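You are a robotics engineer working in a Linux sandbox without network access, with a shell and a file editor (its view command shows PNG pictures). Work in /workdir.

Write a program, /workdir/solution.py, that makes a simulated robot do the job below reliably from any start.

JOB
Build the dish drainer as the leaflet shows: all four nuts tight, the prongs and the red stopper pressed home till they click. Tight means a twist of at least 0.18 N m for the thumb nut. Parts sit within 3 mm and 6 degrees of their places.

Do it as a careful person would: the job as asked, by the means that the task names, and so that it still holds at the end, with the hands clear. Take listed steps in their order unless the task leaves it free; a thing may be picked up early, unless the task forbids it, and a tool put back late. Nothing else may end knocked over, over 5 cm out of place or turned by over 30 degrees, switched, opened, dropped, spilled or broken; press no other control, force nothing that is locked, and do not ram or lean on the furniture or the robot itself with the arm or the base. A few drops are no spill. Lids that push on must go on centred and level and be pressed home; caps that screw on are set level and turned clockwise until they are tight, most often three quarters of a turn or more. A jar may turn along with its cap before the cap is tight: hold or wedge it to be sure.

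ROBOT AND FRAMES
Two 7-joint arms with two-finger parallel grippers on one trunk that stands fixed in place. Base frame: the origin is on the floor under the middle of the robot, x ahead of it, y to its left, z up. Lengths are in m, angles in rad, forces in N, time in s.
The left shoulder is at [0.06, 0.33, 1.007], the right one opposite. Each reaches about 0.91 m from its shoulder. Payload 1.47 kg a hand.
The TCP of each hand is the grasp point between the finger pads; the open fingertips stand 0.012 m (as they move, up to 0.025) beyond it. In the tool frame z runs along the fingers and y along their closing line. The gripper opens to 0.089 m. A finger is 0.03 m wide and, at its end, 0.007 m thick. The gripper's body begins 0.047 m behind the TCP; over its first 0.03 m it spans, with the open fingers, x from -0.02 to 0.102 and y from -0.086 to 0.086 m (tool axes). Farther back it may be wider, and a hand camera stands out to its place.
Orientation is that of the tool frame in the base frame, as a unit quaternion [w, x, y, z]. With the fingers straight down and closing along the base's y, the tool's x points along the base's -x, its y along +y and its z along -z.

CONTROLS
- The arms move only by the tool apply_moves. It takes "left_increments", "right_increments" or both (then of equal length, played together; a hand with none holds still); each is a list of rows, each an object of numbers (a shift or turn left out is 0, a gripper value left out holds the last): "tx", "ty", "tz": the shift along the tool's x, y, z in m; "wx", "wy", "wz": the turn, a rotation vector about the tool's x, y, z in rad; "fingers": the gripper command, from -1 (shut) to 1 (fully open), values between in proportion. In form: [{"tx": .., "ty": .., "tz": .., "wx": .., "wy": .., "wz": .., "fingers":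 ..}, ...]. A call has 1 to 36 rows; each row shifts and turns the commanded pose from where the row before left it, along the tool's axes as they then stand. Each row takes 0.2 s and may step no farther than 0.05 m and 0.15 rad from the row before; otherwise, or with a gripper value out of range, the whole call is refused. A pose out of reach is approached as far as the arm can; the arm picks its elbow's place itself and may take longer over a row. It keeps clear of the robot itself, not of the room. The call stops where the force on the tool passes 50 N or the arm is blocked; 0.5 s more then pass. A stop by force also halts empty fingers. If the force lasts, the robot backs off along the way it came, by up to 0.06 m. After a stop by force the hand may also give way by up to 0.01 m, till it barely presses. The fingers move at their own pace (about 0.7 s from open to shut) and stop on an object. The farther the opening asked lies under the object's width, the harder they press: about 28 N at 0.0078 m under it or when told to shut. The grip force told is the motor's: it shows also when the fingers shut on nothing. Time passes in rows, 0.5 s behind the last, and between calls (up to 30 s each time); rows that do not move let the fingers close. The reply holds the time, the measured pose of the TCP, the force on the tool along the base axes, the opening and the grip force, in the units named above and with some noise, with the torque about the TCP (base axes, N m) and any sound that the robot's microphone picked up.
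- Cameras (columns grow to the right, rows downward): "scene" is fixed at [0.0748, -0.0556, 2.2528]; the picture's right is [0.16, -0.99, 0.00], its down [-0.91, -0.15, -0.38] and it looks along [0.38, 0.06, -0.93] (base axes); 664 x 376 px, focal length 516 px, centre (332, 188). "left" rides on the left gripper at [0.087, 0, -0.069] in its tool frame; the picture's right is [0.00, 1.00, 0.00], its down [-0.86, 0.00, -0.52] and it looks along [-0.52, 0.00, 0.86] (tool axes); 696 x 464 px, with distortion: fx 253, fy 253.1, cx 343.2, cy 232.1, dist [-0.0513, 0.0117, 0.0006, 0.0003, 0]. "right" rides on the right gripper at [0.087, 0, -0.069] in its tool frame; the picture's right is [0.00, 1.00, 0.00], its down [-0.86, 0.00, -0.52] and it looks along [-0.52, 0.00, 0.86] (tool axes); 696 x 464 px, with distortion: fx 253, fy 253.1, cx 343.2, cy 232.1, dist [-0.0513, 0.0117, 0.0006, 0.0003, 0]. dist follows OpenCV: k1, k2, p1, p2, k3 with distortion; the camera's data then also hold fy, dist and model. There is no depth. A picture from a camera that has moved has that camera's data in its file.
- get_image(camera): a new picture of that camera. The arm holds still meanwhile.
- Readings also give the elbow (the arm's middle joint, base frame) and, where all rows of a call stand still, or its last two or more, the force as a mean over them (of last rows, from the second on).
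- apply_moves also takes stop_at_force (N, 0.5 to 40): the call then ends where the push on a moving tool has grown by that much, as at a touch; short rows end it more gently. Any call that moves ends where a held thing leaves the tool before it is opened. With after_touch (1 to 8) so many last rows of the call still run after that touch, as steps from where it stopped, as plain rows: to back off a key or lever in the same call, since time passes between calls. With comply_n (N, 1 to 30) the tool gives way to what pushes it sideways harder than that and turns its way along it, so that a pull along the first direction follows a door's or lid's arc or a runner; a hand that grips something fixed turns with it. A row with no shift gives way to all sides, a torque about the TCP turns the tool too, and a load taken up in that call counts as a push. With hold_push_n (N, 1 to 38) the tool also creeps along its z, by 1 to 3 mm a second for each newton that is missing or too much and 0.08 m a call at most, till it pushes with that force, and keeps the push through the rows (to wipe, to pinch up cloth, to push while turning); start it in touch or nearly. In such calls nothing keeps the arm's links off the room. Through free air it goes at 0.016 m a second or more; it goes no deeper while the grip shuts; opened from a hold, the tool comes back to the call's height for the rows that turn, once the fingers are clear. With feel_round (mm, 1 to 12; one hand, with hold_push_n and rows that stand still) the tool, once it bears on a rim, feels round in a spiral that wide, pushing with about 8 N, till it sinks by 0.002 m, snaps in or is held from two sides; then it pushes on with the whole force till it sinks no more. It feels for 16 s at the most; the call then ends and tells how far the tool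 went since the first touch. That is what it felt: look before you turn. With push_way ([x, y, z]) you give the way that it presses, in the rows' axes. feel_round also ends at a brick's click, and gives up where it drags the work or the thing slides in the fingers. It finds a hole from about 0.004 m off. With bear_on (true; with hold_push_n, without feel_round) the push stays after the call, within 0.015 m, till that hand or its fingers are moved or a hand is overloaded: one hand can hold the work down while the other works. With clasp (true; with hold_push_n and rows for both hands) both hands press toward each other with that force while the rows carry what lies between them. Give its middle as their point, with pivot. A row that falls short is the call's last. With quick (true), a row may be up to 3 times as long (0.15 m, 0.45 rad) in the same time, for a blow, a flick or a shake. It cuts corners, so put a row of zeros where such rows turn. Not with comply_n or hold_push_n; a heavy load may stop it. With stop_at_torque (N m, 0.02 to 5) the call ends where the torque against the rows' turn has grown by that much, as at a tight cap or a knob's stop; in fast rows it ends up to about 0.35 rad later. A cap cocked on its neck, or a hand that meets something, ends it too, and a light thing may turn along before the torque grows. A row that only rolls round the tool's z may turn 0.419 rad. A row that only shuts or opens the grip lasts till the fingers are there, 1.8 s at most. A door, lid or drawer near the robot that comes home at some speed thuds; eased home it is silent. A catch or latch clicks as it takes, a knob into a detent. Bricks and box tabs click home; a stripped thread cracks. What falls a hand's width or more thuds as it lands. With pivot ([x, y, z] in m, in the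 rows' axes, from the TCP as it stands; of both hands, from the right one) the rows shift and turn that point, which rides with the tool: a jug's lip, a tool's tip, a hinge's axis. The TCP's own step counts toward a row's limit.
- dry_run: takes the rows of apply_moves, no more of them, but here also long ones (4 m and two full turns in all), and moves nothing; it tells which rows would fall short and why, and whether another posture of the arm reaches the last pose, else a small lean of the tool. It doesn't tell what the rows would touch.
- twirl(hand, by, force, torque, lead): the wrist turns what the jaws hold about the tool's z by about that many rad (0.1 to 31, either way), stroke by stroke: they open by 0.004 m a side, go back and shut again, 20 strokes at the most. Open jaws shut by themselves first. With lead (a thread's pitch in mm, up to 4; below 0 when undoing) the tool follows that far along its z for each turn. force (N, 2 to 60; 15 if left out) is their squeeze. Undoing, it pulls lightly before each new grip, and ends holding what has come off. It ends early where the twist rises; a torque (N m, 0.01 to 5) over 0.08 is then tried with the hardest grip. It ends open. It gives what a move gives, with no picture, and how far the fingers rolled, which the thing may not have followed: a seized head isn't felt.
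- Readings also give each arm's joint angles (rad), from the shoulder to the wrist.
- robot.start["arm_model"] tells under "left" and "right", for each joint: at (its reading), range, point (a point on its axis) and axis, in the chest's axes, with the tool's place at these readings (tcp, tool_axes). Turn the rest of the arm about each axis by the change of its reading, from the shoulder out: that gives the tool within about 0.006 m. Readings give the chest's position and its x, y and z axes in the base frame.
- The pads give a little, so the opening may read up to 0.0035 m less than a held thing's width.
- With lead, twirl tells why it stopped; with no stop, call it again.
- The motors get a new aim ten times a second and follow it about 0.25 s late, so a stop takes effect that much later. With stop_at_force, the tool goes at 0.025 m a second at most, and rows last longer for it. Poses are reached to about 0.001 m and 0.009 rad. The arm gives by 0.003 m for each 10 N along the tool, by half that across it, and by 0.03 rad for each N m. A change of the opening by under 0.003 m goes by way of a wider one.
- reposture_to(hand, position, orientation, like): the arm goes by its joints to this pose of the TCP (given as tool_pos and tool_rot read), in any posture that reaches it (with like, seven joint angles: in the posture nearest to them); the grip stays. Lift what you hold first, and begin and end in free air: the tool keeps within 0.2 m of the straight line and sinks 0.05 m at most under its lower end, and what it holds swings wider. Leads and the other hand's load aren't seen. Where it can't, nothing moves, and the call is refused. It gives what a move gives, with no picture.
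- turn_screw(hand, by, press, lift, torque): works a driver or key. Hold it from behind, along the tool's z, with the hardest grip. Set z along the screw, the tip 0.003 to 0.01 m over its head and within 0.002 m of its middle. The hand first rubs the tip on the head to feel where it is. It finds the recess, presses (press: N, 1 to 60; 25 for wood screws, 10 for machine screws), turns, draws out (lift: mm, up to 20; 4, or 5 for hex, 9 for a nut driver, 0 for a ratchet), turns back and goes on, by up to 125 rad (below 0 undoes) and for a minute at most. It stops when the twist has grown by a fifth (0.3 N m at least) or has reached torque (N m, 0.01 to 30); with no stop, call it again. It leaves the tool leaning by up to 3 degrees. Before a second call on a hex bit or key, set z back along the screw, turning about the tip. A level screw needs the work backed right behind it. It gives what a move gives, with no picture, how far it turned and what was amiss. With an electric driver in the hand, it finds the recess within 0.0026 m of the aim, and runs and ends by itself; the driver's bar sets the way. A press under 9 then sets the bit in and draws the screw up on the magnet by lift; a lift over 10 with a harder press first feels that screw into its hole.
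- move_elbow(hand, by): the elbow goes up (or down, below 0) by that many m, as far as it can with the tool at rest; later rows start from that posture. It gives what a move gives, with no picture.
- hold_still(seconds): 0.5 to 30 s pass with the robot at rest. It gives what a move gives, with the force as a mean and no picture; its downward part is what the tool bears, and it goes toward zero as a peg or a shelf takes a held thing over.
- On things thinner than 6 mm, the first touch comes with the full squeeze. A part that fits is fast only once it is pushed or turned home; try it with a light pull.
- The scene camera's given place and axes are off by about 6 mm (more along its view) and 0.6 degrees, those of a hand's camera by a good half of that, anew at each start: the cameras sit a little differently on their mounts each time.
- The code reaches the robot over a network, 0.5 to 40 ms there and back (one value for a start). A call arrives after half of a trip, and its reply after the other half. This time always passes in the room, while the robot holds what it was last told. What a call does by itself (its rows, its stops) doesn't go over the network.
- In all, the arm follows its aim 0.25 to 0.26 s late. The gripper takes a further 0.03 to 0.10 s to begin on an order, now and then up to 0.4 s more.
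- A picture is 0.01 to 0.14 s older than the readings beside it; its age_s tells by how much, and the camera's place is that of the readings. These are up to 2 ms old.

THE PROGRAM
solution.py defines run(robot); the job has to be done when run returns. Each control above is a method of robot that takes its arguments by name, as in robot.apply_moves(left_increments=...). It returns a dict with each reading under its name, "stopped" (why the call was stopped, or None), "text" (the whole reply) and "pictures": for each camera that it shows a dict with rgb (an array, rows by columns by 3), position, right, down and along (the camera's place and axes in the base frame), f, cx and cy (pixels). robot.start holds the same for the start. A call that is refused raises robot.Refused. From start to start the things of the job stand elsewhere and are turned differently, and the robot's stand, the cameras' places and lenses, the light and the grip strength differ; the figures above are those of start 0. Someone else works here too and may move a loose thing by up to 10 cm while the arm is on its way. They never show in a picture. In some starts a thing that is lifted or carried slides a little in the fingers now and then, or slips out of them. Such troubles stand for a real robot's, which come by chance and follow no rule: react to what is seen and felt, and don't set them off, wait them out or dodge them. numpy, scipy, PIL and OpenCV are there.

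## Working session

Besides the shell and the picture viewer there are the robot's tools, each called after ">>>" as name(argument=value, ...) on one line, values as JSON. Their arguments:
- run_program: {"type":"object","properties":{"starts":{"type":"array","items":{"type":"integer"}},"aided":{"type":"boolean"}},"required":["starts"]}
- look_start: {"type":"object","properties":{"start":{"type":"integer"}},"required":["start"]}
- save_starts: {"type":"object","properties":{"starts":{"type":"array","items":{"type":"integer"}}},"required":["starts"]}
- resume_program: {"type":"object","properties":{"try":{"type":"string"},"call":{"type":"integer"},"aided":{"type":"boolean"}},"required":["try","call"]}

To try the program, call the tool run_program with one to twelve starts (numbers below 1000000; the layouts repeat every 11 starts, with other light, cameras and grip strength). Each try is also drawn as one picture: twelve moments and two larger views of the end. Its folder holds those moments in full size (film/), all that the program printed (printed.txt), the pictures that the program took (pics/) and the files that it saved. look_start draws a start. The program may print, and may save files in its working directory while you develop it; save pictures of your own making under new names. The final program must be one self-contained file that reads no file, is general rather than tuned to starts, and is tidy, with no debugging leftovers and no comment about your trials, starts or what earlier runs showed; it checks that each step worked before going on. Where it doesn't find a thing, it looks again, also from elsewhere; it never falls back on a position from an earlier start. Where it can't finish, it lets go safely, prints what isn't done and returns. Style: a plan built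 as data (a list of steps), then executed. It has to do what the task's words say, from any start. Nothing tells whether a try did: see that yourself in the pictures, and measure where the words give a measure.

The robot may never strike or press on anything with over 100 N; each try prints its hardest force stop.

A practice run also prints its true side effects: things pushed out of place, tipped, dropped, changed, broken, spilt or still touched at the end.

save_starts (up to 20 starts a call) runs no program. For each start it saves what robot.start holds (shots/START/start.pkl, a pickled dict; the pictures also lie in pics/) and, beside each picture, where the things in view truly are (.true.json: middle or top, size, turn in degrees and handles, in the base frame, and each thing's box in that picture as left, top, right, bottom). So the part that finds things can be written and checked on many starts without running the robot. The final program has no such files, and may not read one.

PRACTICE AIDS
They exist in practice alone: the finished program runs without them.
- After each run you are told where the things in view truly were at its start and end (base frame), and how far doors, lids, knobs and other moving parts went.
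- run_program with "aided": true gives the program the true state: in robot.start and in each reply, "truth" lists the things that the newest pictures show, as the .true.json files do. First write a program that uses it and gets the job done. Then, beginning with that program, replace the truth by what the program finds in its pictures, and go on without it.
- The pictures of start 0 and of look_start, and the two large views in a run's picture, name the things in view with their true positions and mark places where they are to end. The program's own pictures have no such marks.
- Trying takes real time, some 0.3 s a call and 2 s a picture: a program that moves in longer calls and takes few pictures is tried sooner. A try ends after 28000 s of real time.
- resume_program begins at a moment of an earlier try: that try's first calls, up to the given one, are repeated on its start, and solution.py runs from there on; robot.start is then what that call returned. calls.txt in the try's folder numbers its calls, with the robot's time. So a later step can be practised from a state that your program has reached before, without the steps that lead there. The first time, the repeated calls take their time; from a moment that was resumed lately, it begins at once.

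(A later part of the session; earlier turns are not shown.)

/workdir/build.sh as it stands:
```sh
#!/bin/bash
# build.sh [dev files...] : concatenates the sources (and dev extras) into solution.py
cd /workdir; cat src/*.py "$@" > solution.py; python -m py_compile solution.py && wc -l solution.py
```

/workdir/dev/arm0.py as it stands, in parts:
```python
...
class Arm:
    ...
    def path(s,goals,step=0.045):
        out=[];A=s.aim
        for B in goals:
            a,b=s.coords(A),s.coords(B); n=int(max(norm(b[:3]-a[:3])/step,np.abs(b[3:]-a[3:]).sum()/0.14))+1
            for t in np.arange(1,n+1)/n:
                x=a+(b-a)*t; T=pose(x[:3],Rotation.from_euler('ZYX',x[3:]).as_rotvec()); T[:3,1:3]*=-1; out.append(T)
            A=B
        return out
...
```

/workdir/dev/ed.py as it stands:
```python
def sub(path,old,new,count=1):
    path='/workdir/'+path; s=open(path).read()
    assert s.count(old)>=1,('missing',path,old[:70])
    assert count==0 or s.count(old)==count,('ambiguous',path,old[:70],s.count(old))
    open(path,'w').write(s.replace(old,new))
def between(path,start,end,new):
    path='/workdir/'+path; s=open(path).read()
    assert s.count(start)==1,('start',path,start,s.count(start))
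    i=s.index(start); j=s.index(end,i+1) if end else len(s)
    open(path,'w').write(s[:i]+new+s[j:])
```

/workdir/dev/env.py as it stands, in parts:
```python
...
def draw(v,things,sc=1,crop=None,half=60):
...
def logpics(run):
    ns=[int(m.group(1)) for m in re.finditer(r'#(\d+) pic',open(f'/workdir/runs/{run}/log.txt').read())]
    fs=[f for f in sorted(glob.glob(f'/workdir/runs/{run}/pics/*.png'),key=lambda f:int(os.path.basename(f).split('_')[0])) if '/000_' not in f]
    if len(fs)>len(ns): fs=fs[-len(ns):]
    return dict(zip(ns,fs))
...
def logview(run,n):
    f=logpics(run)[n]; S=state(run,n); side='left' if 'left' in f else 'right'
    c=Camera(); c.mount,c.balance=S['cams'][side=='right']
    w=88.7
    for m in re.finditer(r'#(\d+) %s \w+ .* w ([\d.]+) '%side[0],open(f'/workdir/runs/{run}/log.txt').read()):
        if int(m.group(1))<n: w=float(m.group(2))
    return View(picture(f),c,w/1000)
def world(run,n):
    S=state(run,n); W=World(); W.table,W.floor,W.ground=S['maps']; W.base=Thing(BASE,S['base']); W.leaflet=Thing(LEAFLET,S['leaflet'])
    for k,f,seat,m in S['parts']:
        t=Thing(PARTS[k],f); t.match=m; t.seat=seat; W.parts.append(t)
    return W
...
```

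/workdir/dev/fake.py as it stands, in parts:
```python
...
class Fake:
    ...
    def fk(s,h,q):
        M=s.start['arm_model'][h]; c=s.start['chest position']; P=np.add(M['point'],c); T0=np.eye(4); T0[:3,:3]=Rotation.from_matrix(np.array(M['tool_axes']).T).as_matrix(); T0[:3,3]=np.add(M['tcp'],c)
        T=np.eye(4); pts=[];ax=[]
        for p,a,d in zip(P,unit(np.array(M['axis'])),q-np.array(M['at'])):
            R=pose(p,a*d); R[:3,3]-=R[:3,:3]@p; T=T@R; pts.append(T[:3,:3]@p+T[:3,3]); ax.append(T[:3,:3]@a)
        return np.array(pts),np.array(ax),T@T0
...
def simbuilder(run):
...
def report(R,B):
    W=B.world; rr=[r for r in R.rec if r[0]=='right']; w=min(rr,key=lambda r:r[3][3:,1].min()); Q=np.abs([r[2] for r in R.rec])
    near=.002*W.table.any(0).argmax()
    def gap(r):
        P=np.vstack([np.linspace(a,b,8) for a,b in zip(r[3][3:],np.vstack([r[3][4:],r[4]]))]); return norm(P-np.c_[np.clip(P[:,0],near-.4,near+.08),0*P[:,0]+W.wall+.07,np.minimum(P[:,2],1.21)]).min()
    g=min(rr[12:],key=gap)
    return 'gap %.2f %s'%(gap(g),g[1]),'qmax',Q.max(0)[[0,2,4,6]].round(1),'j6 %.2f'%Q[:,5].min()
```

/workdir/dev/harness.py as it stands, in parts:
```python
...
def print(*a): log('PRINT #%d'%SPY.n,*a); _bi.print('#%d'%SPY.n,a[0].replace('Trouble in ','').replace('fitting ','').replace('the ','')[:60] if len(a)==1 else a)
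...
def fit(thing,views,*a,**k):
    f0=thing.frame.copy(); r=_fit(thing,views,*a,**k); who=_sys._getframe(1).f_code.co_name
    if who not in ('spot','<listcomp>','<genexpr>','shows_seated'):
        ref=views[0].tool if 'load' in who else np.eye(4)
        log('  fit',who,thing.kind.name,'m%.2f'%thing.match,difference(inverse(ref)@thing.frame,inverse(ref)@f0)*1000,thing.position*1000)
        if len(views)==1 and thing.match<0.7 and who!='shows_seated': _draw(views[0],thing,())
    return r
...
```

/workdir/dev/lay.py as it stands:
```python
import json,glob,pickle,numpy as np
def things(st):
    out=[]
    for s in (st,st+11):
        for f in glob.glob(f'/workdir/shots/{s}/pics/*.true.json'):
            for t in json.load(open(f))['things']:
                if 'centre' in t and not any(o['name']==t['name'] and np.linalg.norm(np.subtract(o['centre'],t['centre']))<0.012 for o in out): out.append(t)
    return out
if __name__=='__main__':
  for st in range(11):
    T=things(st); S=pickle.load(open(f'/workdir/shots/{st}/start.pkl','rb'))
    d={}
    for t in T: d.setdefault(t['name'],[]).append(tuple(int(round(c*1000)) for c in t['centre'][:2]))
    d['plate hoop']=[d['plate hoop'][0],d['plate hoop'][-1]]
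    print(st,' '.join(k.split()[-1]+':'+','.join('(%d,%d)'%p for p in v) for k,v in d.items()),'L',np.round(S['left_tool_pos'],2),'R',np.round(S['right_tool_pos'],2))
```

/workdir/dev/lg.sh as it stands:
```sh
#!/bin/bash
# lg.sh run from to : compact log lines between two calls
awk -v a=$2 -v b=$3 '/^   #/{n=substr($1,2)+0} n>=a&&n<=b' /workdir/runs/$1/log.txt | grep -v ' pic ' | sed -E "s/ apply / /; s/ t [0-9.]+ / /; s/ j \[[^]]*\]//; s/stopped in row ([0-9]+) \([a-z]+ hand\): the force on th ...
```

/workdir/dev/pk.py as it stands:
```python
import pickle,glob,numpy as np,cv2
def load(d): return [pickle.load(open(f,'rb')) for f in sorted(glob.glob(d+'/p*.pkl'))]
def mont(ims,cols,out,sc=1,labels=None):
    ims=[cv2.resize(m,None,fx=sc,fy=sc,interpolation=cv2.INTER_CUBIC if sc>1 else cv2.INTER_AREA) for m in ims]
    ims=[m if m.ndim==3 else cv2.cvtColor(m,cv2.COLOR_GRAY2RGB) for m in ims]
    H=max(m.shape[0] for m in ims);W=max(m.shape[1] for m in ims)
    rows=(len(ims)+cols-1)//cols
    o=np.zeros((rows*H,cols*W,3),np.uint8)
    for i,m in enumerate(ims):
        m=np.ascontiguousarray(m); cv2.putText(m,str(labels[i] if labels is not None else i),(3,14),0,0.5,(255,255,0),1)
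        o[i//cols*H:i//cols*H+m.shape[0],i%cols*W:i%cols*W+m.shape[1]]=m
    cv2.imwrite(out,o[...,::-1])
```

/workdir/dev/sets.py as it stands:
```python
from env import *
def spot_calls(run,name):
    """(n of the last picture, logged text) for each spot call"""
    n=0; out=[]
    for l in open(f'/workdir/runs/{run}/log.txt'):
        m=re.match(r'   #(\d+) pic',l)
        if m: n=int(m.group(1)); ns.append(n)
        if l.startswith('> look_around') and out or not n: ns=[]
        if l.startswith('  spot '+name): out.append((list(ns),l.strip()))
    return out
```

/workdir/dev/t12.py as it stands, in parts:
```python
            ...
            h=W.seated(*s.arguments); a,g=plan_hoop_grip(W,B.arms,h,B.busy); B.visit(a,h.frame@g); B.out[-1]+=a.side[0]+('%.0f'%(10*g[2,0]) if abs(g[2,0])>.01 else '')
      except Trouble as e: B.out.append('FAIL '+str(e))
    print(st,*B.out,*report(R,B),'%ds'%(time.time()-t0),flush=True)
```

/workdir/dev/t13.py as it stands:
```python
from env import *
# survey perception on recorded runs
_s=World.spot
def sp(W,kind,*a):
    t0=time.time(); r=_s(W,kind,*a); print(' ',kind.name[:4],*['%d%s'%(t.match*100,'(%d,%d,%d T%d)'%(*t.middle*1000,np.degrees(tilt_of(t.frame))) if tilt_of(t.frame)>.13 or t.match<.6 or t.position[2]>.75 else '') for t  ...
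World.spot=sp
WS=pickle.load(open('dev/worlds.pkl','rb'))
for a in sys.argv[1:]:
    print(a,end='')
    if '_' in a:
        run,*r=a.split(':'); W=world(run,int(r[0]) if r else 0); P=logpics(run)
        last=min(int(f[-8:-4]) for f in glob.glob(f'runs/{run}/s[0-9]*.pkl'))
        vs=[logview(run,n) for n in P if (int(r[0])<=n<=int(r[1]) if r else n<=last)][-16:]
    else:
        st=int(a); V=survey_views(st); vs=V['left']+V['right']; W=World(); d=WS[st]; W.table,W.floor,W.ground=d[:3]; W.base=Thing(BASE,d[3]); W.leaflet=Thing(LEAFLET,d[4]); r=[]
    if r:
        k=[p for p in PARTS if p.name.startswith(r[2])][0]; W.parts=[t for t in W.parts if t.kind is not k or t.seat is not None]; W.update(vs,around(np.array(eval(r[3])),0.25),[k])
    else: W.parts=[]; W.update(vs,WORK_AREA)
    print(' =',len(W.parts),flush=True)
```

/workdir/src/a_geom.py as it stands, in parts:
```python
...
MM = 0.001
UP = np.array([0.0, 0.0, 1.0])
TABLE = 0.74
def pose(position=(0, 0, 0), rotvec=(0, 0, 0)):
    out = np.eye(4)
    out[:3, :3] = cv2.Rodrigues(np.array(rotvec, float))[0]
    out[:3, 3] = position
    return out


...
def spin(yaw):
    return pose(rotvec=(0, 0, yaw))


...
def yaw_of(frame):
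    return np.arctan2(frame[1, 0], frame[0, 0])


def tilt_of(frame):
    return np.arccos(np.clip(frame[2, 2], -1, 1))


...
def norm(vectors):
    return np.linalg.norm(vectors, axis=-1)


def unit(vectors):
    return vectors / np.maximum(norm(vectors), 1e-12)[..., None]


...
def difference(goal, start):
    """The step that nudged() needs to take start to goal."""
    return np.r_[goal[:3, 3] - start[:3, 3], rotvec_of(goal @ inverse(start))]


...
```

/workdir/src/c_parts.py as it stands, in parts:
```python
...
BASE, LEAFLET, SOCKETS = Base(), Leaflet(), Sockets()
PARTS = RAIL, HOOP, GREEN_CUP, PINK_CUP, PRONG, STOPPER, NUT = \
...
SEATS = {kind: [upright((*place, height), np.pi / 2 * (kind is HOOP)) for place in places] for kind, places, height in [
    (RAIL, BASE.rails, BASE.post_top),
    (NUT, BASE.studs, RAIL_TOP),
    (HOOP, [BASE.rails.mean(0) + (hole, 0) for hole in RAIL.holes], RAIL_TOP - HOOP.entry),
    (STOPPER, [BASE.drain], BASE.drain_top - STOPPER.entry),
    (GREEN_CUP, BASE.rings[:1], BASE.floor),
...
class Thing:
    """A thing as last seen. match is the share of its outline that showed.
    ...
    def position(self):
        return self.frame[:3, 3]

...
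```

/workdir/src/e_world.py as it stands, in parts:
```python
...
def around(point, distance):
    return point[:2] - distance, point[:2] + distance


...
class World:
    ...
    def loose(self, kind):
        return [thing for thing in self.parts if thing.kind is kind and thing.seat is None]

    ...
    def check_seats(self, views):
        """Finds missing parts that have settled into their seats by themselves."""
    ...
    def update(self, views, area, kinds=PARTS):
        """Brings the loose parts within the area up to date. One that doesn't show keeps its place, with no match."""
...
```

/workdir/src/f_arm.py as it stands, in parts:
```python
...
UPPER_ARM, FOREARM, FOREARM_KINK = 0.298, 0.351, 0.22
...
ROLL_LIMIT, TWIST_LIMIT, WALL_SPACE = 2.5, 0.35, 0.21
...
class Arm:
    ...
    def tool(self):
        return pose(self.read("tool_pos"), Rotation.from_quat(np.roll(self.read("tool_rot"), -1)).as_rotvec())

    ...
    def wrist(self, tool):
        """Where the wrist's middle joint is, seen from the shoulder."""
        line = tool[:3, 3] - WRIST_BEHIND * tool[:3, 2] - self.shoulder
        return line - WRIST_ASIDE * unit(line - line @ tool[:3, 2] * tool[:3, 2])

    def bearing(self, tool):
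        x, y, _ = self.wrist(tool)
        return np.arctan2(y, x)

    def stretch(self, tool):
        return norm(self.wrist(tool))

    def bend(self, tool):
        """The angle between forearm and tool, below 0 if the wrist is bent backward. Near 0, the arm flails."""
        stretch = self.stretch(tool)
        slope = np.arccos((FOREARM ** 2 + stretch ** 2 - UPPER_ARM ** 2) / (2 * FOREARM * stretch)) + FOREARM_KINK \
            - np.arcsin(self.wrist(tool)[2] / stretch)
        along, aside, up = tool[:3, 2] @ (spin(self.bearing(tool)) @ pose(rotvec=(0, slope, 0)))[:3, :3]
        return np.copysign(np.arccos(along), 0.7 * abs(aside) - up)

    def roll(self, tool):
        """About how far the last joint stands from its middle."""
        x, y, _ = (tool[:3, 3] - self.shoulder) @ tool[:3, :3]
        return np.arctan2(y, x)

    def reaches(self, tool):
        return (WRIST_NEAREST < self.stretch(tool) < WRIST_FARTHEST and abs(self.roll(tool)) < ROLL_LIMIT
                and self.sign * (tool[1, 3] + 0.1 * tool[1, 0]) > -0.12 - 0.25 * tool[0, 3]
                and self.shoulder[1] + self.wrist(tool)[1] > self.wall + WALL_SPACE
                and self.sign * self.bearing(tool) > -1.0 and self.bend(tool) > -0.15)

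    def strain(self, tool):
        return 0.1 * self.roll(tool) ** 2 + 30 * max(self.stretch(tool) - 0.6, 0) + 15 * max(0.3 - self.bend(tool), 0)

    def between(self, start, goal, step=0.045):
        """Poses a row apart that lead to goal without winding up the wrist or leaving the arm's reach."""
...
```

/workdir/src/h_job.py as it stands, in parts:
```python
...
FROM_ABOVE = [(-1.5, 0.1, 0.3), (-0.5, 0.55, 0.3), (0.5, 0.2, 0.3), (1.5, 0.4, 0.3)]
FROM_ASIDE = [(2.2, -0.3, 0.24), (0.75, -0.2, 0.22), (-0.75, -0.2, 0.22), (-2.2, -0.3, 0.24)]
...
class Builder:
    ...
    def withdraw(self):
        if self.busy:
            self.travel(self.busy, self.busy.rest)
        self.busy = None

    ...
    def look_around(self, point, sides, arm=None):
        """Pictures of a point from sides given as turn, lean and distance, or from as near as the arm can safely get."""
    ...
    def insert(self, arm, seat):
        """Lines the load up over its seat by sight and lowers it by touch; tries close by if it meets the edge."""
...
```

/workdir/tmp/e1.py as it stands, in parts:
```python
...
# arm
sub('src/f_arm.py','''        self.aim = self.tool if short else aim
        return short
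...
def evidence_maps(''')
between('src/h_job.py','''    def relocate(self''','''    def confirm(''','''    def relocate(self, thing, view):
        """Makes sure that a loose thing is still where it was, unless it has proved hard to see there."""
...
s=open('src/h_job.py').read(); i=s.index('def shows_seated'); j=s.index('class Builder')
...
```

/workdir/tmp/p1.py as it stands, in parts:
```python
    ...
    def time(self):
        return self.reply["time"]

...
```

```bash
cd /workdir; grep -E "PRINT" runs/01[2-8]*/log.txt | grep -E "left the tool|slipped|isn't in its" | cut -c1-140; for r in 014_start132:rail 018_start176:rail 018_start187:rail 018_start180:nut 017_start158:stopper; do python - $r <<'E'
import sys; sys.path.insert(0,'dev')
from sets import *
r,k=sys.argv[1].split(':')
for ns,l in spot_calls(r,k)[:5]: print(r,ns[0],ns[-1],len(ns),l[:150])
E
done
```

```text
runs/014_start132/log.txt:PRINT #54 fitting rail 1 of 2: the left arm fell short: stopped in row 7 (left hand): the held thing left the tool
runs/015_start143/log.txt:PRINT #595 Trouble in fitting hoop 3 of 6: a hoop isn't in its place
runs/015_start149/log.txt:PRINT #562 Trouble in fitting hoop 2 of 6: a hoop isn't in its place
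runs/017_start163/log.txt:PRINT #165 Trouble in fitting rail 2 of 2: the left arm fell short: stopped in row 1 (left hand): the held thing l
runs/018_start176/log.txt:PRINT #90 Trouble in fitting rail 1 of 2: the left arm fell short: stopped in row 1 (left hand): the held thing le
runs/018_start176/log.txt:PRINT #138 Trouble in fitting rail 1 of 2: the rail slipped out of the fingers
runs/018_start180/log.txt:PRINT #526 Trouble in fitting nut 4 of 4: the left arm fell short: stopped in row 1 (left hand): the held thing le
runs/018_start181/log.txt:PRINT #81 Trouble in fitting rail 1 of 2: the rail slipped out of the fingers
014_start132 4 36 16 spot rail [594.8 305.7 742. ] s0.61 m0.76 [595.1 253.  742. ] s0.59 m0.71
014_start132 4 36 16 spot rail [594.9 306.  744. ] s0.61 m0.99 [595.1 251.1 744. ] s0.59 m0.99
014_start132 4 47 19 spot rail [594.7 305.7 744. ] s0.75 m0.98 [594.7 250.5 744. ] s0.56 m0.99
014_start132 56 62 4 spot rail [594.6 250.3 744. ] s0.69 m0.96
014_start132 64 71 4 spot rail [594.6 250.8 744. ] s0.67 m0.98
018_start176 6 65 16 spot rail [595.7 251.5 742. ] T0 s0.58 m0.78 [595.6 304.7 742. ] T0 s0.50 m0.80
018_start176 6 65 16 spot rail [595.5 249.9 744. ] T0 s0.58 m0.96 [595.4 304.6 744. ] T0 s0.50 m0.99
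018_start176 95 122 8 spot rail [595.7 250.1 744. ] T0 s0.65 m0.96
018_start176 147 173 8 spot rail
018_start176 147 209 16 spot rail [595.3 251.3 744. ] T0 s0.48 m0.99
018_start187 7 67 16 spot rail [595.5 305.8 742. ] T0 s0.65 m0.90 [595.4 252.4 742. ] T0 s0.66 m0.89
018_start187 7 67 16 spot rail [595.3 305.3 744. ] T0 s0.65 m0.97 [595.2 251.1 744. ] T0 s0.66 m0.91
018_start187 114 140 8 spot rail
018_start187 241 266 8 spot rail
018_start187 241 301 16 spot rail
018_start180 6 65 16 spot nut [559.7 375.8 744. ] T0 s0.68 m0.86 [672.5 433.9 744. ] T0 s0.64 m0.82 [468.6 267.4 740. ] T0 s0.63 m0.82 [654.7 378.9 744. ] T0 s0.70 m0.78
018_start180 158 183 8 spot nut [607.  419.9 744. ] T0 s0.72 m0.79 [469.1 266.9 740. ] T0 s0.72 m0.76 [672.6 434.  744. ] T0 s0.67 m0.74 [654.9 379.  744. ] T0 s0.74 m0.72
018_start180 190 206 5 spot nut [606.8 419.9 744. ] T0 s0.70 m0.78 [654.8 378.6 744. ] T0 s0.71 m0.77 [672.8 433.8 744. ] T0 s0.67 m0.77
018_start180 412 427 5 spot nut [673.5 436.1 744. ] T0 s0.65 m0.77
018_start180 532 558 8 spot nut [677.5 276.5 739.2] T2 s0.94 m0.71
017_start158 6 64 16 spot stopper [ 645.5 -473.   745.1] T50 s0.90 m0.87
017_start158 756 773 5 spot stopper [ 644.6 -463.9  741.4] T3 s0.91 m0.85
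017_start158 878 891 5 spot stopper [ 642.3 -460.7  741.4] T2 s0.92 m0.79
017_start158 916 941 8 spot stopper [ 519.5 -128.8  769.2] T178 s0.83 m0.70
017_start158 1013 1026 5 spot stopper [ 519.9 -127.5  748.5] T9 s0.81 m0.69
```

```bash
cd /workdir; cat > dev/t20.py <<'E'
from env import *
# replay of a recover: RUN:from:to:kind:x,y (mm)  (the loose thing of that kind nearest to x,y is removed) :px,py doubt
for a in sys.argv[1:]:
    run,f,t,k,xy,d=a.split(':'); f,t=int(f),int(t); W=world(run,f); k=[p for p in PARTS if p.name.startswith(k)][0]
    for p in W.parts:
        if p.seat is not None: p.seat=min(SEATS[p.kind],key=lambda s:norm(s[:3,3]-p.seat[:3,3]))
    vs=[logview(run,n) for n in logpics(run) if f<=n<=t]
    if xy: W.parts.remove(min(W.loose(k),key=lambda p:norm(p.position[:2]-np.array(eval(xy))*MM)))
    old={id(p):p.middle for p in W.parts}; t0=time.time()
    W.check_seats(vs); W.update(vs,around(np.array(eval(d))*MM,0.3))
    print(a,len(vs),'views %ds'%(time.time()-t0),len(W.parts),'parts')
    for p in W.parts:
        if id(p) not in old or norm(p.middle-old[id(p)])>3*MM or not p.match: print('   ',p.kind.name,p.middle*1000,'T%d yaw %d m%.2f'%(np.degrees(tilt_of(p.frame)),np.degrees(yaw_of(p.frame)),p.match),'SEATED' if p.seat is not None else '')
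E
dev/lg.sh 018_start176 88 124 250 | grep -E "SEEN|#90"; (python dev/t20.py 018_start176:95:122:rail:595,305:585,135 018_start187:114:140:rail:595,305:700,50 &  python dev/t20.py 018_start180:532:558:nut:673,436:677,280 017_start158:916:941:stop:642,-460:540,-100; wait)
```

```text
 #90 l 7 [585.5 135.5 894.8] F [-0.8, -1.3, -0.2] Tz 0.02 w 0.0 20.6 STOP r1 the held thing left the tool
PRINT #90 Trouble in fitting rail 1 of 2: the left arm fell short: r1 the held thing left the tool
 SEEN [('hoop', [0.67, -0.368, 0.791], 5), ('hoop', [0.67, -0.406, 0.791], 5)]
018_start180:532:558:nut:673,436:677,280 8 views 3s 18 parts
    nut [677.93 276.74 750.8 ] T180 yaw 0 m0.87 
017_start158:916:941:stop:642,-460:540,-100 8 views 6s 18 parts
    stopper [ 519.74 -128.8   757.2 ] T0 yaw 0 m0.74 
018_start176:95:122:rail:595,305:585,135 8 views 9s 18 parts
    nut [453.02 161.33 749.2 ] T0 yaw 0 m0.65 
    nut [516.38 109.72 749.2 ] T0 yaw 0 m0.57 
    nut [586.32 124.02 749.2 ] T0 yaw 0 m0.74 
    rail [577.83 159.04 756.  ] T0 yaw 15 m0.95 
018_start187:114:140:rail:595,305:700,50 8 views 0s 18 parts
    rail [ 583.56 -111.33  776.  ] T0 yaw -176 m0.00 SEATED
```

```bash
cd /workdir; cat > tmp/v.py <<'E'
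import sys; sys.path.insert(0,'dev')
from env import *
run='017_start158'; vs=[logview(run,n) for n in logpics(run) if 916<=n<=941]
ims=[draw(v,[],4,(0.5197,-0.1288,0.757),35) for v in vs]
run='014_start132'; vs=[logview(run,n) for n in logpics(run) if 56<=n<=62]
ims+=[cv2.resize(draw(v,[],1,(0.59,0.22,0.75),170),(280,280)) for v in vs]
mont(ims,4,'tmp/m.png',1)
E
python tmp/v.py; ls runs/018_start176 | grep -v "^[ds][0-9]"
```

```text
calls.txt
film
film.png
log.txt
pics
printed.txt
solution.py
```

View /workdir/tmp/m.png

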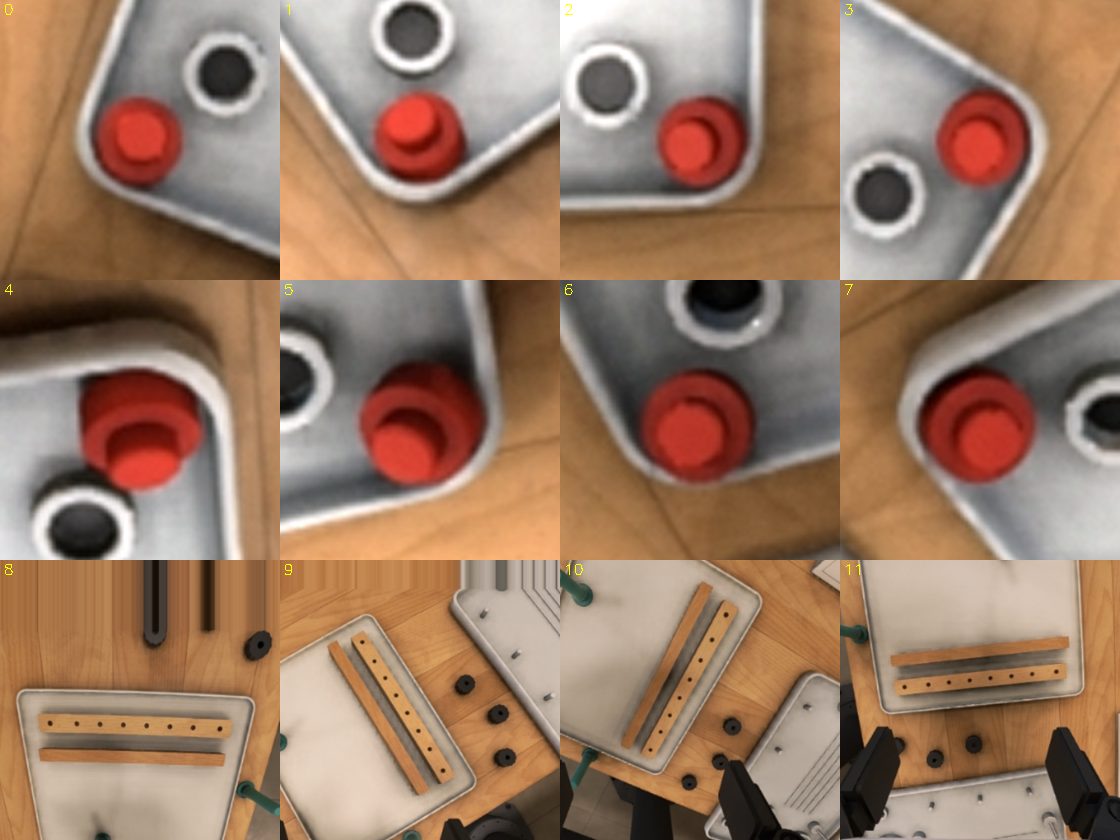

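```bash
cd /workdir/dev; (python t12.py 154 155 156 157 158 159 & python t12.py 160 161 162 163 164; wait) 2>&1 | cut -c1-330; cd ..; python - <<'E'
import sys; sys.path.insert(0,'dev')
from env import *
W=world('018_start179',2000); n=max(logpics('018_start179')); v=logview('018_start179',n)
m=Thing(SOCKETS,W.base.frame); fit(m,[v],reaches=(3,2,2),hidden_by=[t for t in W.parts if t.kind is HOOP]); print(m.match,difference(m.frame,W.base.frame)*1000)
E
python dev/t13.py 018_start182 018_start180; ./build.sh dev/harness.py
```

```text
154 v8 v8 v8 drag rL1/2 rL1 nR1t9 nL0t9 nR1/2t9 nL3/6t9 hR0 hR1 hR1 hR1 hR1 hR1 sR0 gR0 pR0 pL0 pL0 pL0lllllr gap 0.13 examine qmax [1.1 0.9 1.5 2.6] j6 0.12 11s
160 v8 v8 v8 pR0 >51,-33 drag rL2/2 rL1 nL0t9 nL2/3t9 nL1t9 nL1t9 hR0 hR1 hR1 hR1 hR1 hR1 sR3/10 >67,-29 sR0 gR0 pR0 pL0 pL0 pL0l1lllll gap 0.15 examine qmax [1.  0.6 0.7 2.7] j6 0.44 15s
Traceback (most recent call last):
  File "/workdir/dev/t12.py", line 21, in <module>
    nut=W.seated(*s.arguments); a=max(B.arms,key=lambda arm: plan_strokes(W, arm, nut)[1] + 0.6 * (arm is B.busy)); p,r=plan_strokes(W,a,nut); B.visit(a,p); B.out[-1]+='t%d'%round(r/FLUTE)
                                  ~~~^^^^^^^^^^^^^^^^^^^^^^^^^^^^^^^^^^^^^^^^^^^^^^^^^^^^^^^^^^^^^^^^^^^^^^^^^^^^^
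  File "/workdir/dev/t12.py", line 21, in <lambda>
    nut=W.seated(*s.arguments); a=max(B.arms,key=lambda arm: plan_strokes(W, arm, nut)[1] + 0.6 * (arm is B.busy)); p,r=plan_strokes(W,a,nut); B.visit(a,p); B.out[-1]+='t%d'%round(r/FLUTE)
                                                             ~~~~~~~~~~~~^^^^^^^^^^^^^
  File "/workdir/src/g_plan.py", line 115, in plan_strokes
    centre = nut.position + (4.5 * MM + fingertip(NUT.width)) * UP
             ^^^^^^^^^^^^
AttributeError: 'NoneType' object has no attribute 'position'
155 v8 v8 v8 pR0 >55,-33 drag rR3/3 rL0 nL1/2t9 nL3/6t9 nL1t9 nL2/4t9 hR1/1 hR2 hR2 hR2 hR4/1 hR4 sR0 gR1/4 pR0 pR0 pL0 pL2/6rrrrrr gap 0.12 examine qmax [0.9 0.9 1.7 2.7] j6 0.19 17s
156 v8 v8 v8 rL1 rL1 nL1t9 nL1/3t9 nL2/3t9 nL2/3t9 hR1 hR1 hR1 hR1 hR1 hR1 sR0 gR0/2 pR2/6 pL0 pL0 pL0llllll gap 0.11 prong qmax [1.  0.6 1.3 2.9] j6 0.25 15s
157 v8 v8 v8 rL1 rL1 nL1t9 nL1t9 nL2t9 nL2t9 hR0 hR1 hR1 hR1 hR1 hR2 sR0 gR0/2 pR0/2 pL0 pL0 pL1/3llllll gap 0.10 examine qmax [1.4 0.8 0.8 2.4] j6 0.30 15s
158 v8 v8 v8 gR0 >55,-31 drag rL2/2 rL1 nL0t9 nL2/3t9 nL1t9 nL1t9 hR1/3 hR3 hR2 hR2 hR2 hR2 sR1 gR0/2 pR0 pL0 pL0 pL2/6llllll gap 0.12 examine qmax [0.9 0.6 1.5 2.7] j6 0.16 12s
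159 v8 v8 v8 rL1 rL1/1 nL1t9 nL1/1t9 nL1t9 nL1/1t9 hR1/1 hR1 hR1 hR1 hR1 hR1 sR2 gR0/1 pL0 pL0 pL0 pL1/3llllll gap 0.11 around qmax [1.1 0.6 0.8 2.7] j6 0.35 11s
0.9636238148077003 [-1.37  0.69  0.    0.    0.   -1.88]
018_start182  rail 92 92 2s  hoop 95 93 92 94 88 84 8s  gree 80 2s  pink 85 1s  pron 95 95 94 2s  stop 67(767,-479,746 T180) 9s  nut 85 85 84 77 5s = 18
018_start180  rail 97 94 2s  hoop 93 92 92 89 90 88 7s  gree 92 1s  pink 85 1s  pron 94 91 84 2s  stop 93 3s  nut 85 82 81 78 5s = 18
1900 solution.py
```

```bash
cd /workdir/dev; sed -i "s/except Trouble as e: B.out/except (Trouble,AttributeError) as e: B.out/" t12.py; (python t12.py 161 162 & python t12.py 163 164; wait) 2>&1 | cut -c1-400; grep "spot nut" ../runs/017_start161/log.txt | head -2
```

```text
161 v7 v8 v8 rL1 rL1 nL0t9 nL0t9 nL0t9 FAIL no loose nut was found FAIL 'NoneType' object has no attribute 'position' hR0 hR1 hR1 hR1 hR1 hR1 pR0 >35,-43 sR7/-3 gR0/2 pR0 pL0 pL0 pL1/-3llllll gap 0.02 examine qmax [1.1 0.7 0.7 2.8] j6 0.40 9s
163 v8 v8 v8 gR0 >55,-27 nL0 >55,42 nL0 >61,42 drag rL1 rL1 nL0t9 nL1/1t9 nL0t9 nL0t9 hR1/3 hR3 hR3 hR2 hR2 hR2 sR2/1 gR0/1 pR0 pL0 pL0 pL0llllll gap 0.14 examine qmax [0.9 0.6 0.6 2.7] j6 0.42 10s
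162 v8 v8 v8 rL1 rL1 nL0t9 nL1/2t9 nL0t9 nL2t9 hL1/1 hR2 hR2 hR1 hR1 hR1 sR0 gR0 pR0/2 pL0 pL0 pL0/1llllll gap 0.13 examine qmax [1.  0.6 0.7 2.6] j6 0.31 10s
164 v8 v8 v8 drag rL1/2 FAIL no loose rail was found nL0t9 nL2/3t9 nL2/-3t9 nL2/-3t9 hR1/1 hR2 hR2 hR1 hR1 hR1 sR5/4 gR0 pR0 pL0 pL0 pL2/6llllll gap 0.12 examine qmax [1.  0.6 1.5 2.7] j6 0.21 14s
  spot nut [362.9 413.6 744. ] T0 s0.66 m0.89 [264.9 582.3 740. ] T0 s0.58 m0.87 [674.7 434.9 740. ] T0 s0.74 m0.80
  spot nut [364.3 414.2 744. ] T0 s0.71 m0.82
```

```bash
cd /workdir; python - <<'E'
import sys; sys.path.insert(0,'dev')
from env import *
for r in ['017_start%d'%s for s in range(154,166)]+['018_start%d'%s for s in range(176,188)]:
    W=world(r,0); print(r,int(r[-3:])%11,'wall %.3f near %.3f'%(W.wall,.002*W.table.any(0).argmax()),'ymin',min(t.position[1] for t in W.parts).round(3))
im=[cv2.imread(glob.glob('shots/%d/pics/*scene.png'%s)[0])[...,::-1] for s in (7,9)]
mont(im,2,'tmp/m.png',1)
E
```

```text
017_start154 0 wall -0.678 near 0.402 ymin -0.469
017_start155 1 wall -0.776 near 0.448 ymin -0.603
017_start156 2 wall -0.630 near 0.352 ymin -0.461
017_start157 3 wall -0.728 near 0.300 ymin -0.563
017_start158 4 wall -0.680 near 0.450 ymin -0.473
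017_start159 5 wall -0.630 near 0.352 ymin -0.459
017_start160 6 wall -0.726 near 0.402 ymin -0.479
017_start161 7 wall -0.630 near 0.206 ymin -0.443
017_start162 8 wall -0.630 near 0.352 ymin -0.438
017_start163 9 wall -0.630 near 0.448 ymin -0.451
017_start164 10 wall -0.680 near 0.396 ymin -0.487
017_start165 0 wall -0.678 near 0.400 ymin -0.469
018_start176 0 wall -0.680 near 0.402 ymin -0.47
018_start177 1 wall -0.776 near 0.450 ymin -0.605
018_start178 2 wall -0.630 near 0.352 ymin -0.46
018_start179 3 wall -0.728 near 0.300 ymin -0.561
018_start180 4 wall -0.678 near 0.448 ymin -0.464
018_start181 5 wall -0.630 near 0.354 ymin -0.46
018_start182 6 wall -0.724 near 0.402 ymin -0.479
018_start183 7 wall -0.630 near 0.206 ymin -0.442
018_start184 8 wall -0.630 near 0.354 ymin -0.439
018_start185 9 wall -0.632 near 0.450 ymin -0.451
018_start186 10 wall -0.678 near 0.402 ymin -0.487
018_start187 0 wall -0.678 near 0.400 ymin -0.47
```

View /workdir/tmp/m.png

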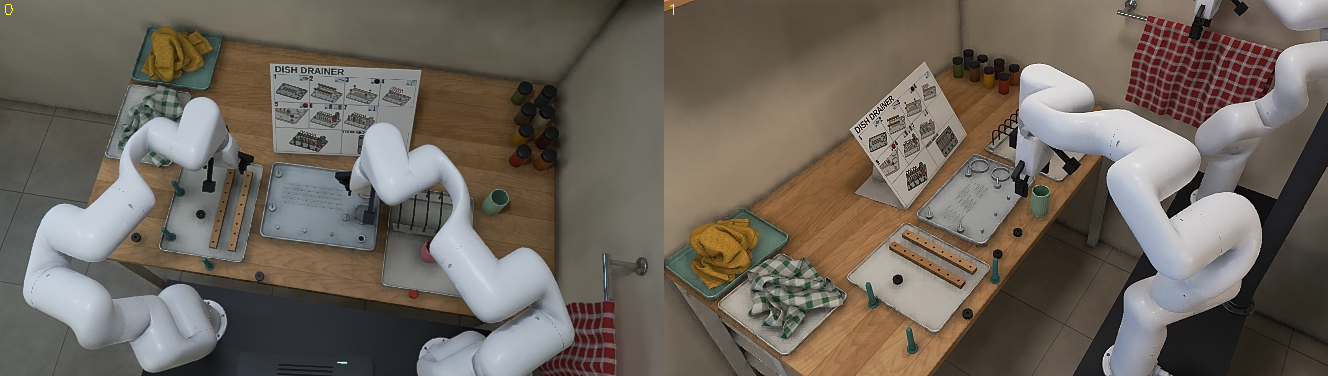

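```bash
cd /workdir/dev; cat > t21.py <<'E'
from fake import *
for st in sys.argv[1:]:
  R,B=simbuilder('018_start'+st); W=B.world; near=.002*W.table.any(0).argmax()
  for x in np.arange(near+.01,0.6,0.08):
    row=[]
    for y in np.arange(-0.1,W.wall+0.05,-0.1):
      R.rec=R.rec[:12]; R.tag='x'; n=len(B.look_around(np.array([x,y,TABLE]),FROM_ABOVE+FROM_ASIDE)); B.withdraw(); r=report(R,B)
      row.append('%d %s q%.1f,%.1f'%(n,r[0][4:8],r[2][1],r[2][2]))
    print(st,'%.2f'%x,*row,sep=' | ',flush=True)
E
python t21.py 183 & python t21.py 178; wait
```

```text
178 | 0.36 | 8 0.15 q0.6,0.4 | 8 0.12 q0.7,0.6 | 8 0.15 q0.6,0.5 | 8 0.13 q0.5,0.6 | 8 0.09 q0.4,0.5
183 | 0.22 | 8 0.01 q0.7,0.8 | 6 0.06 q0.7,0.4 | 7 0.06 q0.7,0.6 | 8 0.12 q0.7,0.6 | 8 0.10 q0.7,0.6
178 | 0.44 | 8 0.19 q0.6,0.7 | 8 0.19 q0.7,0.5 | 8 0.15 q0.7,0.5 | 8 0.13 q0.6,0.5 | 8 0.09 q0.5,0.4
183 | 0.30 | 8 0.09 q0.7,0.6 | 8 0.07 q0.7,0.7 | 8 0.08 q0.7,0.5 | 8 0.13 q0.7,0.5 | 7 0.10 q0.7,0.5
178 | 0.52 | 8 0.19 q0.4,0.8 | 8 0.19 q0.7,0.6 | 8 0.16 q0.7,0.6 | 8 0.13 q0.6,0.6 | 8 0.11 q0.5,0.6
183 | 0.38 | 8 0.15 q0.7,0.6 | 8 0.14 q0.7,0.5 | 8 0.15 q0.7,0.4 | 8 0.14 q0.7,0.5 | 8 0.12 q0.7,0.5
183 | 0.46 | 8 0.20 q0.7,0.7 | 8 0.20 q0.7,0.5 | 8 0.16 q0.7,0.5 | 8 0.13 q0.7,0.6 | 8 0.14 q0.7,0.4
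183 | 0.54 | 8 0.21 q0.7,0.8 | 8 0.21 q0.7,0.7 | 8 0.17 q0.7,0.7 | 8 0.16 q0.7,0.7 | 8 0.16 q0.7,0.6
```

```bash
cd /workdir/dev; cat > ../tmp/g.py <<'E'
import sys; sys.path.insert(0,'/workdir/dev')
from fake import *
R,B=simbuilder('018_start183'); W=B.world; a=B.arms[1]
for p in [(0.22,-0.1),(0.22,-0.3),(0.3,-0.2)]:
    R.rec=[]; B.look_around(np.array([*p,TABLE]),FROM_ABOVE+FROM_ASIDE); B.withdraw()
    rr=[r for r in R.rec if r[0]=='right']; i=np.argmin([r[3][3:,1].min() for r in rr])
    for r in rr[max(i-9,0):i+10:3]:
        T=R.fk('right',r[2])[2]; print(r[2].round(1),'tcp',r[4],'z',T[:3,2],'wrist',a.wrist(T)+a.shoulder,'j5',r[3][5],'bend %.2f'%a.bend(T),a.reaches(T))
    print()
E
python ../tmp/g.py
```

```text
[ 1.2 -0.7 -0.3  2.8 -0.4  1.1 -1.1] tcp [ 0.26 -0.15  0.9 ] z [ 0.13 -0.12 -0.98] wrist [ 0.18 -0.17  1.15] j5 [ 0.2  -0.19  1.15] bend 1.01 True
[ 1.2 -0.8 -0.3  2.8 -0.5  1.1 -1.3] tcp [ 0.26 -0.15  0.91] z [ 0.17 -0.09 -0.98] wrist [ 0.16 -0.19  1.14] j5 [ 0.19 -0.2   1.15] bend 0.98 True
[ 1.2 -0.9 -0.4  2.9 -0.6  1.1 -1.6] tcp [ 0.26 -0.16  0.91] z [ 0.23 -0.04 -0.97] wrist [ 0.15 -0.21  1.14] j5 [ 0.18 -0.22  1.15] bend 0.96 True
[ 1.2 -1.  -0.4  3.  -0.7  1.1 -1.9] tcp [ 0.26 -0.17  0.91] z [ 0.3   0.01 -0.96] wrist [ 0.13 -0.22  1.13] j5 [ 0.17 -0.24  1.14] bend 0.95 True
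[ 1.  -1.  -0.2  3.  -0.5  1.  -1.9] tcp [ 0.27 -0.19  0.92] z [ 0.27  0.01 -0.96] wrist [ 0.15 -0.23  1.15] j5 [ 0.17 -0.25  1.15] bend 0.98 True
[ 0.8 -1.  -0.2  2.9 -0.4  1.1 -1.7] tcp [ 0.29 -0.21  0.94] z [ 0.23  0.   -0.97] wrist [ 0.17 -0.25  1.17] j5 [ 0.18 -0.27  1.17] bend 1.03 True
[ 0.8 -1.  -0.3  2.9 -0.4  1.1 -1.6] tcp [ 0.3  -0.23  0.95] z [ 0.21  0.   -0.98] wrist [ 0.18 -0.26  1.18] j5 [ 0.19 -0.28  1.18] bend 1.07 True

[ 0.7 -1.  -0.3  3.  -0.4  1.3 -0.8] tcp [ 0.25 -0.3   0.9 ] z [ 0.01 -0.18 -0.98] wrist [ 0.17 -0.27  1.15] j5 [ 0.19 -0.3   1.15] bend 1.24 True
[ 0.7 -1.1 -0.3  3.  -0.5  1.3 -1. ] tcp [ 0.26 -0.3   0.9 ] z [ 0.06 -0.18 -0.98] wrist [ 0.17 -0.27  1.15] j5 [ 0.19 -0.3   1.15] bend 1.21 True
[ 0.8 -1.1 -0.4  3.  -0.6  1.3 -1.3] tcp [ 0.27 -0.3   0.91] z [ 0.14 -0.19 -0.97] wrist [ 0.17 -0.27  1.14] j5 [ 0.19 -0.31  1.15] bend 1.16 True
[ 0.8 -1.2 -0.4  3.  -0.7  1.3 -1.5] tcp [ 0.29 -0.31  0.92] z [ 0.21 -0.2  -0.96] wrist [ 0.16 -0.27  1.14] j5 [ 0.19 -0.31  1.15] bend 1.11 True
[ 0.5 -1.  -0.3  2.9 -0.5  1.2 -1.6] tcp [ 0.3  -0.31  0.93] z [ 0.19 -0.18 -0.96] wrist [ 0.18 -0.28  1.16] j5 [ 0.19 -0.31  1.16] bend 1.10 True
[ 0.5 -1.  -0.3  2.8 -0.4  1.2 -1.4] tcp [ 0.31 -0.32  0.95] z [ 0.16 -0.15 -0.98] wrist [ 0.2  -0.29  1.18] j5 [ 0.21 -0.32  1.19] bend 1.11 True
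[ 0.4 -0.9 -0.3  2.8 -0.4  1.2 -1.2] tcp [ 0.32 -0.33  0.96] z [ 0.13 -0.13 -0.98] wrist [ 0.22 -0.3   1.2 ] j5 [ 0.22 -0.33  1.2 ] bend 1.13 True

[ 0.8 -0.7 -0.1  2.8 -0.3  1.  -1.1] tcp [ 0.28 -0.19  0.9 ] z [ 0.12 -0.16 -0.98] wrist [ 0.19 -0.19  1.14] j5 [ 0.21 -0.21  1.14] bend 1.01 True
[ 0.9 -0.7 -0.1  2.9 -0.4  1.  -1.3] tcp [ 0.28 -0.19  0.9 ] z [ 0.17 -0.15 -0.98] wrist [ 0.18 -0.2   1.14] j5 [ 0.19 -0.21  1.14] bend 1.00 True
[ 1.  -0.8 -0.1  2.9 -0.4  1.  -1.5] tcp [ 0.27 -0.19  0.9 ] z [ 0.24 -0.13 -0.96] wrist [ 0.15 -0.2   1.13] j5 [ 0.17 -0.22  1.14] bend 1.00 True
[ 0.9 -0.9 -0.2  2.9 -0.5  1.  -1.5] tcp [ 0.27 -0.19  0.91] z [ 0.25 -0.12 -0.96] wrist [ 0.15 -0.21  1.14] j5 [ 0.17 -0.23  1.15] bend 1.02 True
[ 0.8 -0.9 -0.2  2.9 -0.4  1.1 -1.4] tcp [ 0.28 -0.21  0.92] z [ 0.23 -0.11 -0.97] wrist [ 0.17 -0.23  1.15] j5 [ 0.18 -0.25  1.16] bend 1.05 True
[ 0.7 -0.9 -0.2  2.8 -0.4  1.1 -1.2] tcp [ 0.3  -0.24  0.94] z [ 0.19 -0.09 -0.98] wrist [ 0.19 -0.25  1.18] j5 [ 0.2  -0.27  1.18] bend 1.09 True
[ 0.6 -0.9 -0.2  2.8 -0.3  1.2 -1.1] tcp [ 0.31 -0.26  0.96] z [ 0.16 -0.08 -0.98] wrist [ 0.2  -0.26  1.19] j5 [ 0.21 -0.28  1.19] bend 1.12 True
```

```bash
cd /workdir; cat > tmp/e2.py <<'E'
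import sys; sys.path.insert(0,'dev')
from ed import *
between('src/f_arm.py','''    def bend(self''','''    def roll(self''','''    def elbow(self, tool):
        """Where the elbow is, seen from the shoulder."""
        wrist = self.wrist(tool)
        along = min((UPPER_ARM ** 2 + wrist @ wrist - FOREARM ** 2) / (2 * norm(wrist)), UPPER_ARM)
        line = unit(wrist)
        return along * line + np.sqrt(max(UPPER_ARM ** 2 - along ** 2, 0)) * unit(UP - line[2] * line)

    def bend(self, tool):
        """The angle between forearm and tool, below 0 if the wrist is bent backward. Near 0, the arm flails."""
        slope = np.arcsin(unit(self.elbow(tool) - self.wrist(tool))[2]) + FOREARM_KINK
        along, aside, up = tool[:3, 2] @ (spin(self.bearing(tool)) @ pose(rotvec=(0, slope, 0)))[:3, :3]
        return np.copysign(np.arccos(along), 0.7 * abs(aside) - up)

''')
sub('src/f_arm.py','''                and self.shoulder[1] + self.wrist(tool)[1] > self.wall + WALL_SPACE
''','''                and self.shoulder[1] + min(self.wrist(tool)[1], self.elbow(tool)[1] + 0.02) > self.wall + WALL_SPACE
''')
E
python tmp/e2.py; cd dev; python t21.py 183 & python t12.py 161 157 162; wait
```

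```text
183 | 0.22 | 7 0.12 q0.7,0.6 | 6 0.08 q0.7,0.4 | 7 0.05 q0.7,0.7 | 8 0.12 q0.7,0.6 | 8 0.10 q0.7,0.6
183 | 0.30 | 8 0.10 q0.7,0.5 | 8 0.09 q0.7,0.6 | 8 0.09 q0.7,0.6 | 8 0.13 q0.7,0.5 | 7 0.10 q0.7,0.5
183 | 0.38 | 8 0.15 q0.7,0.6 | 8 0.14 q0.7,0.5 | 8 0.15 q0.7,0.4 | 8 0.14 q0.7,0.5 | 8 0.12 q0.7,0.5
183 | 0.46 | 8 0.20 q0.7,0.7 | 8 0.20 q0.7,0.5 | 8 0.16 q0.7,0.5 | 8 0.13 q0.7,0.6 | 8 0.14 q0.7,0.4
161 v7 v8 v8 rL1 rL1 nL0t9 nL0t9 nL0t9 FAIL no loose nut was found FAIL 'NoneType' object has no attribute 'position' hR0 hR1 hR1 hR1 hR1 hR1 pR0 >35,-43 sR7/-3 gR0/2 pR0 pL0 pL0 pL1/-3llllll gap 0.05 examine qmax [0.9 0.7 0.7 2.8] j6 0.40 10s
183 | 0.54 | 8 0.21 q0.7,0.8 | 8 0.21 q0.7,0.7 | 8 0.17 q0.7,0.7 | 8 0.16 q0.7,0.7 | 8 0.16 q0.7,0.6
157 v8 v8 v8 rL1 rL1 nL1t9 nL1t9 nL2t9 nL2t9 hR0 hR1 hR1 hR1 hR1 hR2 sR0 gR0/2 pR0/2 pL0 pL0 pL1/3llllll gap 0.10 examine qmax [1.4 0.8 0.8 2.4] j6 0.30 13s
162 v8 v8 v8 rL1 rL1 nL0t9 nL1/2t9 nL0t9 nL2t9 hL1/1 hR2 hR2 hR1 hR1 hR1 sR0 gR0 pR0/2 pL0 pL0 pL0/1llllll gap 0.13 examine qmax [1.  0.6 0.7 2.6] j6 0.31 12s
```

```bash
cd /workdir; cat > tmp/e2.py <<'E'
import sys; sys.path.insert(0,'dev')
from ed import *
sub('src/h_job.py','arm.bend(tool) > 0.2 \\','arm.bend(tool) > 0.2 and arm.stretch(tool) > 0.23 \\')
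sub('src/f_arm.py','''        return 0.1 * self.roll(tool) ** 2 + 30 * max(self.stretch(tool) - 0.6, 0) + 15 * max(0.3 - self.bend(tool), 0)''','''        stretch = self.stretch(tool)
        return 0.1 * self.roll(tool) ** 2 + 30 * max(stretch - 0.6, 0.23 - stretch, 0) + 15 * max(0.3 - self.bend(tool), 0)''')
E
python tmp/e2.py; cd dev; python t21.py 183 | head -3 & sed "s/017_start/018_start/" t12.py > t12b.py; python t12b.py 183 179; wait
```

```text
183 | 0.22 | 7 0.13 q0.7,0.6 | 6 0.04 q0.7,0.4 | 7 0.14 q0.7,0.6 | 7 0.13 q0.7,0.5 | 6 0.12 q0.7,0.4
183 | 0.30 | 7 0.14 q0.7,0.4 | 6 0.14 q0.7,0.3 | 8 0.13 q0.7,0.6 | 8 0.13 q0.7,0.6 | 6 0.10 q0.7,0.6
183 | 0.38 | 8 0.15 q0.7,0.5 | 8 0.14 q0.7,0.6 | 8 0.15 q0.7,0.6 | 8 0.15 q0.7,0.6 | 8 0.12 q0.7,0.5
183 v6 v8 v7 rL1 rL1 nL0t9 nL0t9 nL0t9 nL2/-4t9 hR0 hR1 hR1 hR1 hR1 hR1 pR0 >35,-43 sR8/-4 gR0/2 pR0 pL0 pL0/-2 pL2/-4llllll gap 0.10 examine qmax [0.9 0.9 0.7 2.8] j6 0.40 15s
179 v8 v8 v8 rL1 rL1 nL1t9 nL1t9 nL2t9 nL2t9 hR0 hR1 hR1 hR1 hR1 hR2 sR0 gR0/2 pR0/2 pL0 pL0 pL1/3llllll gap 0.10 examine qmax [1.4 0.8 0.8 2.4] j6 0.30 14sTraceback (most recent call last):
  File "/workdir/dev/t21.py", line 9, in <module>
    print(st,'%.2f'%x,*row,sep=' | ',flush=True)
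    ~~~~~^^^^^^^^^^^^^^^^^^^^^^^^^^^^^^^^^^^^^^^
BrokenPipeError: [Errno 32] Broken pipe
Exception ignored on flushing sys.stdout:
BrokenPipeError: [Errno 32] Broken pipe
```

```bash
cd /workdir/dev; sed -i 's/for p in .*/for p in [(0.216,-0.1),(0.216,-0.2)]:/; s/i+10:3/i+10:4/' ../tmp/g.py; python ../tmp/g.py
```

```text
[ 0.4 -0.7  0.   2.6  0.1  1.3 -1.4] tcp [ 0.3  -0.19  0.99] z [-0.06  0.04 -1.  ] wrist [ 0.25 -0.24  1.24] j5 [ 0.24 -0.23  1.24] bend 1.29 True
[ 0.7 -0.7  0.1  2.6  0.1  1.2 -1.7] tcp [ 0.25 -0.13  0.97] z [-0.07  0.06 -1.  ] wrist [ 0.21 -0.2   1.22] j5 [ 0.21 -0.19  1.22] bend 1.22 True
[ 0.6 -0.8  0.   2.7  0.2  1.2 -1.7] tcp [ 0.25 -0.14  0.96] z [-0.05  0.15 -0.99] wrist [ 0.21 -0.23  1.2 ] j5 [ 0.2  -0.22  1.2 ] bend 1.16 True
[ 0.5 -0.8 -0.1  2.8  0.2  1.1 -1.7] tcp [ 0.28 -0.19  0.95] z [-0.02  0.28 -0.96] wrist [ 0.22 -0.29  1.18] j5 [ 0.22 -0.28  1.18] bend 1.14 True
[ 0.3 -0.8 -0.3  2.8  0.2  1.1 -1.7] tcp [ 0.31 -0.25  0.94] z [ 0.03  0.44 -0.9 ] wrist [ 0.23 -0.37  1.16] j5 [ 0.23 -0.36  1.16] bend 1.18 True

[ 0.5 -0.8 -0.3  2.6 -0.2  1.4 -0.8] tcp [ 0.31 -0.3   1.01] z [-0.03  0.04 -1.  ] wrist [ 0.24 -0.32  1.25] j5 [ 0.24 -0.33  1.25] bend 1.38 True
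[ 0.6 -0.9 -0.3  2.7 -0.2  1.4 -1.1] tcp [ 0.28 -0.27  0.99] z [-0.04  0.05 -1.  ] wrist [ 0.21 -0.3   1.24] j5 [ 0.22 -0.32  1.24] bend 1.39 True
[ 0.8 -1.1 -0.3  2.8 -0.2  1.4 -1.4] tcp [ 0.24 -0.23  0.97] z [-0.05  0.08 -1.  ] wrist [ 0.18 -0.28  1.22] j5 [ 0.19 -0.29  1.22] bend 1.39 True
[ 0.8 -1.1 -0.3  2.8 -0.2  1.4 -1.3] tcp [ 0.24 -0.23  0.96] z [-0.03  0.08 -1.  ] wrist [ 0.18 -0.28  1.21] j5 [ 0.19 -0.29  1.21] bend 1.35 True
[ 0.7 -1.  -0.3  2.8 -0.2  1.3 -1. ] tcp [ 0.26 -0.24  0.96] z [ 0.02  0.07 -1.  ] wrist [ 0.19 -0.29  1.2 ] j5 [ 0.2 -0.3  1.2] bend 1.28 True
```

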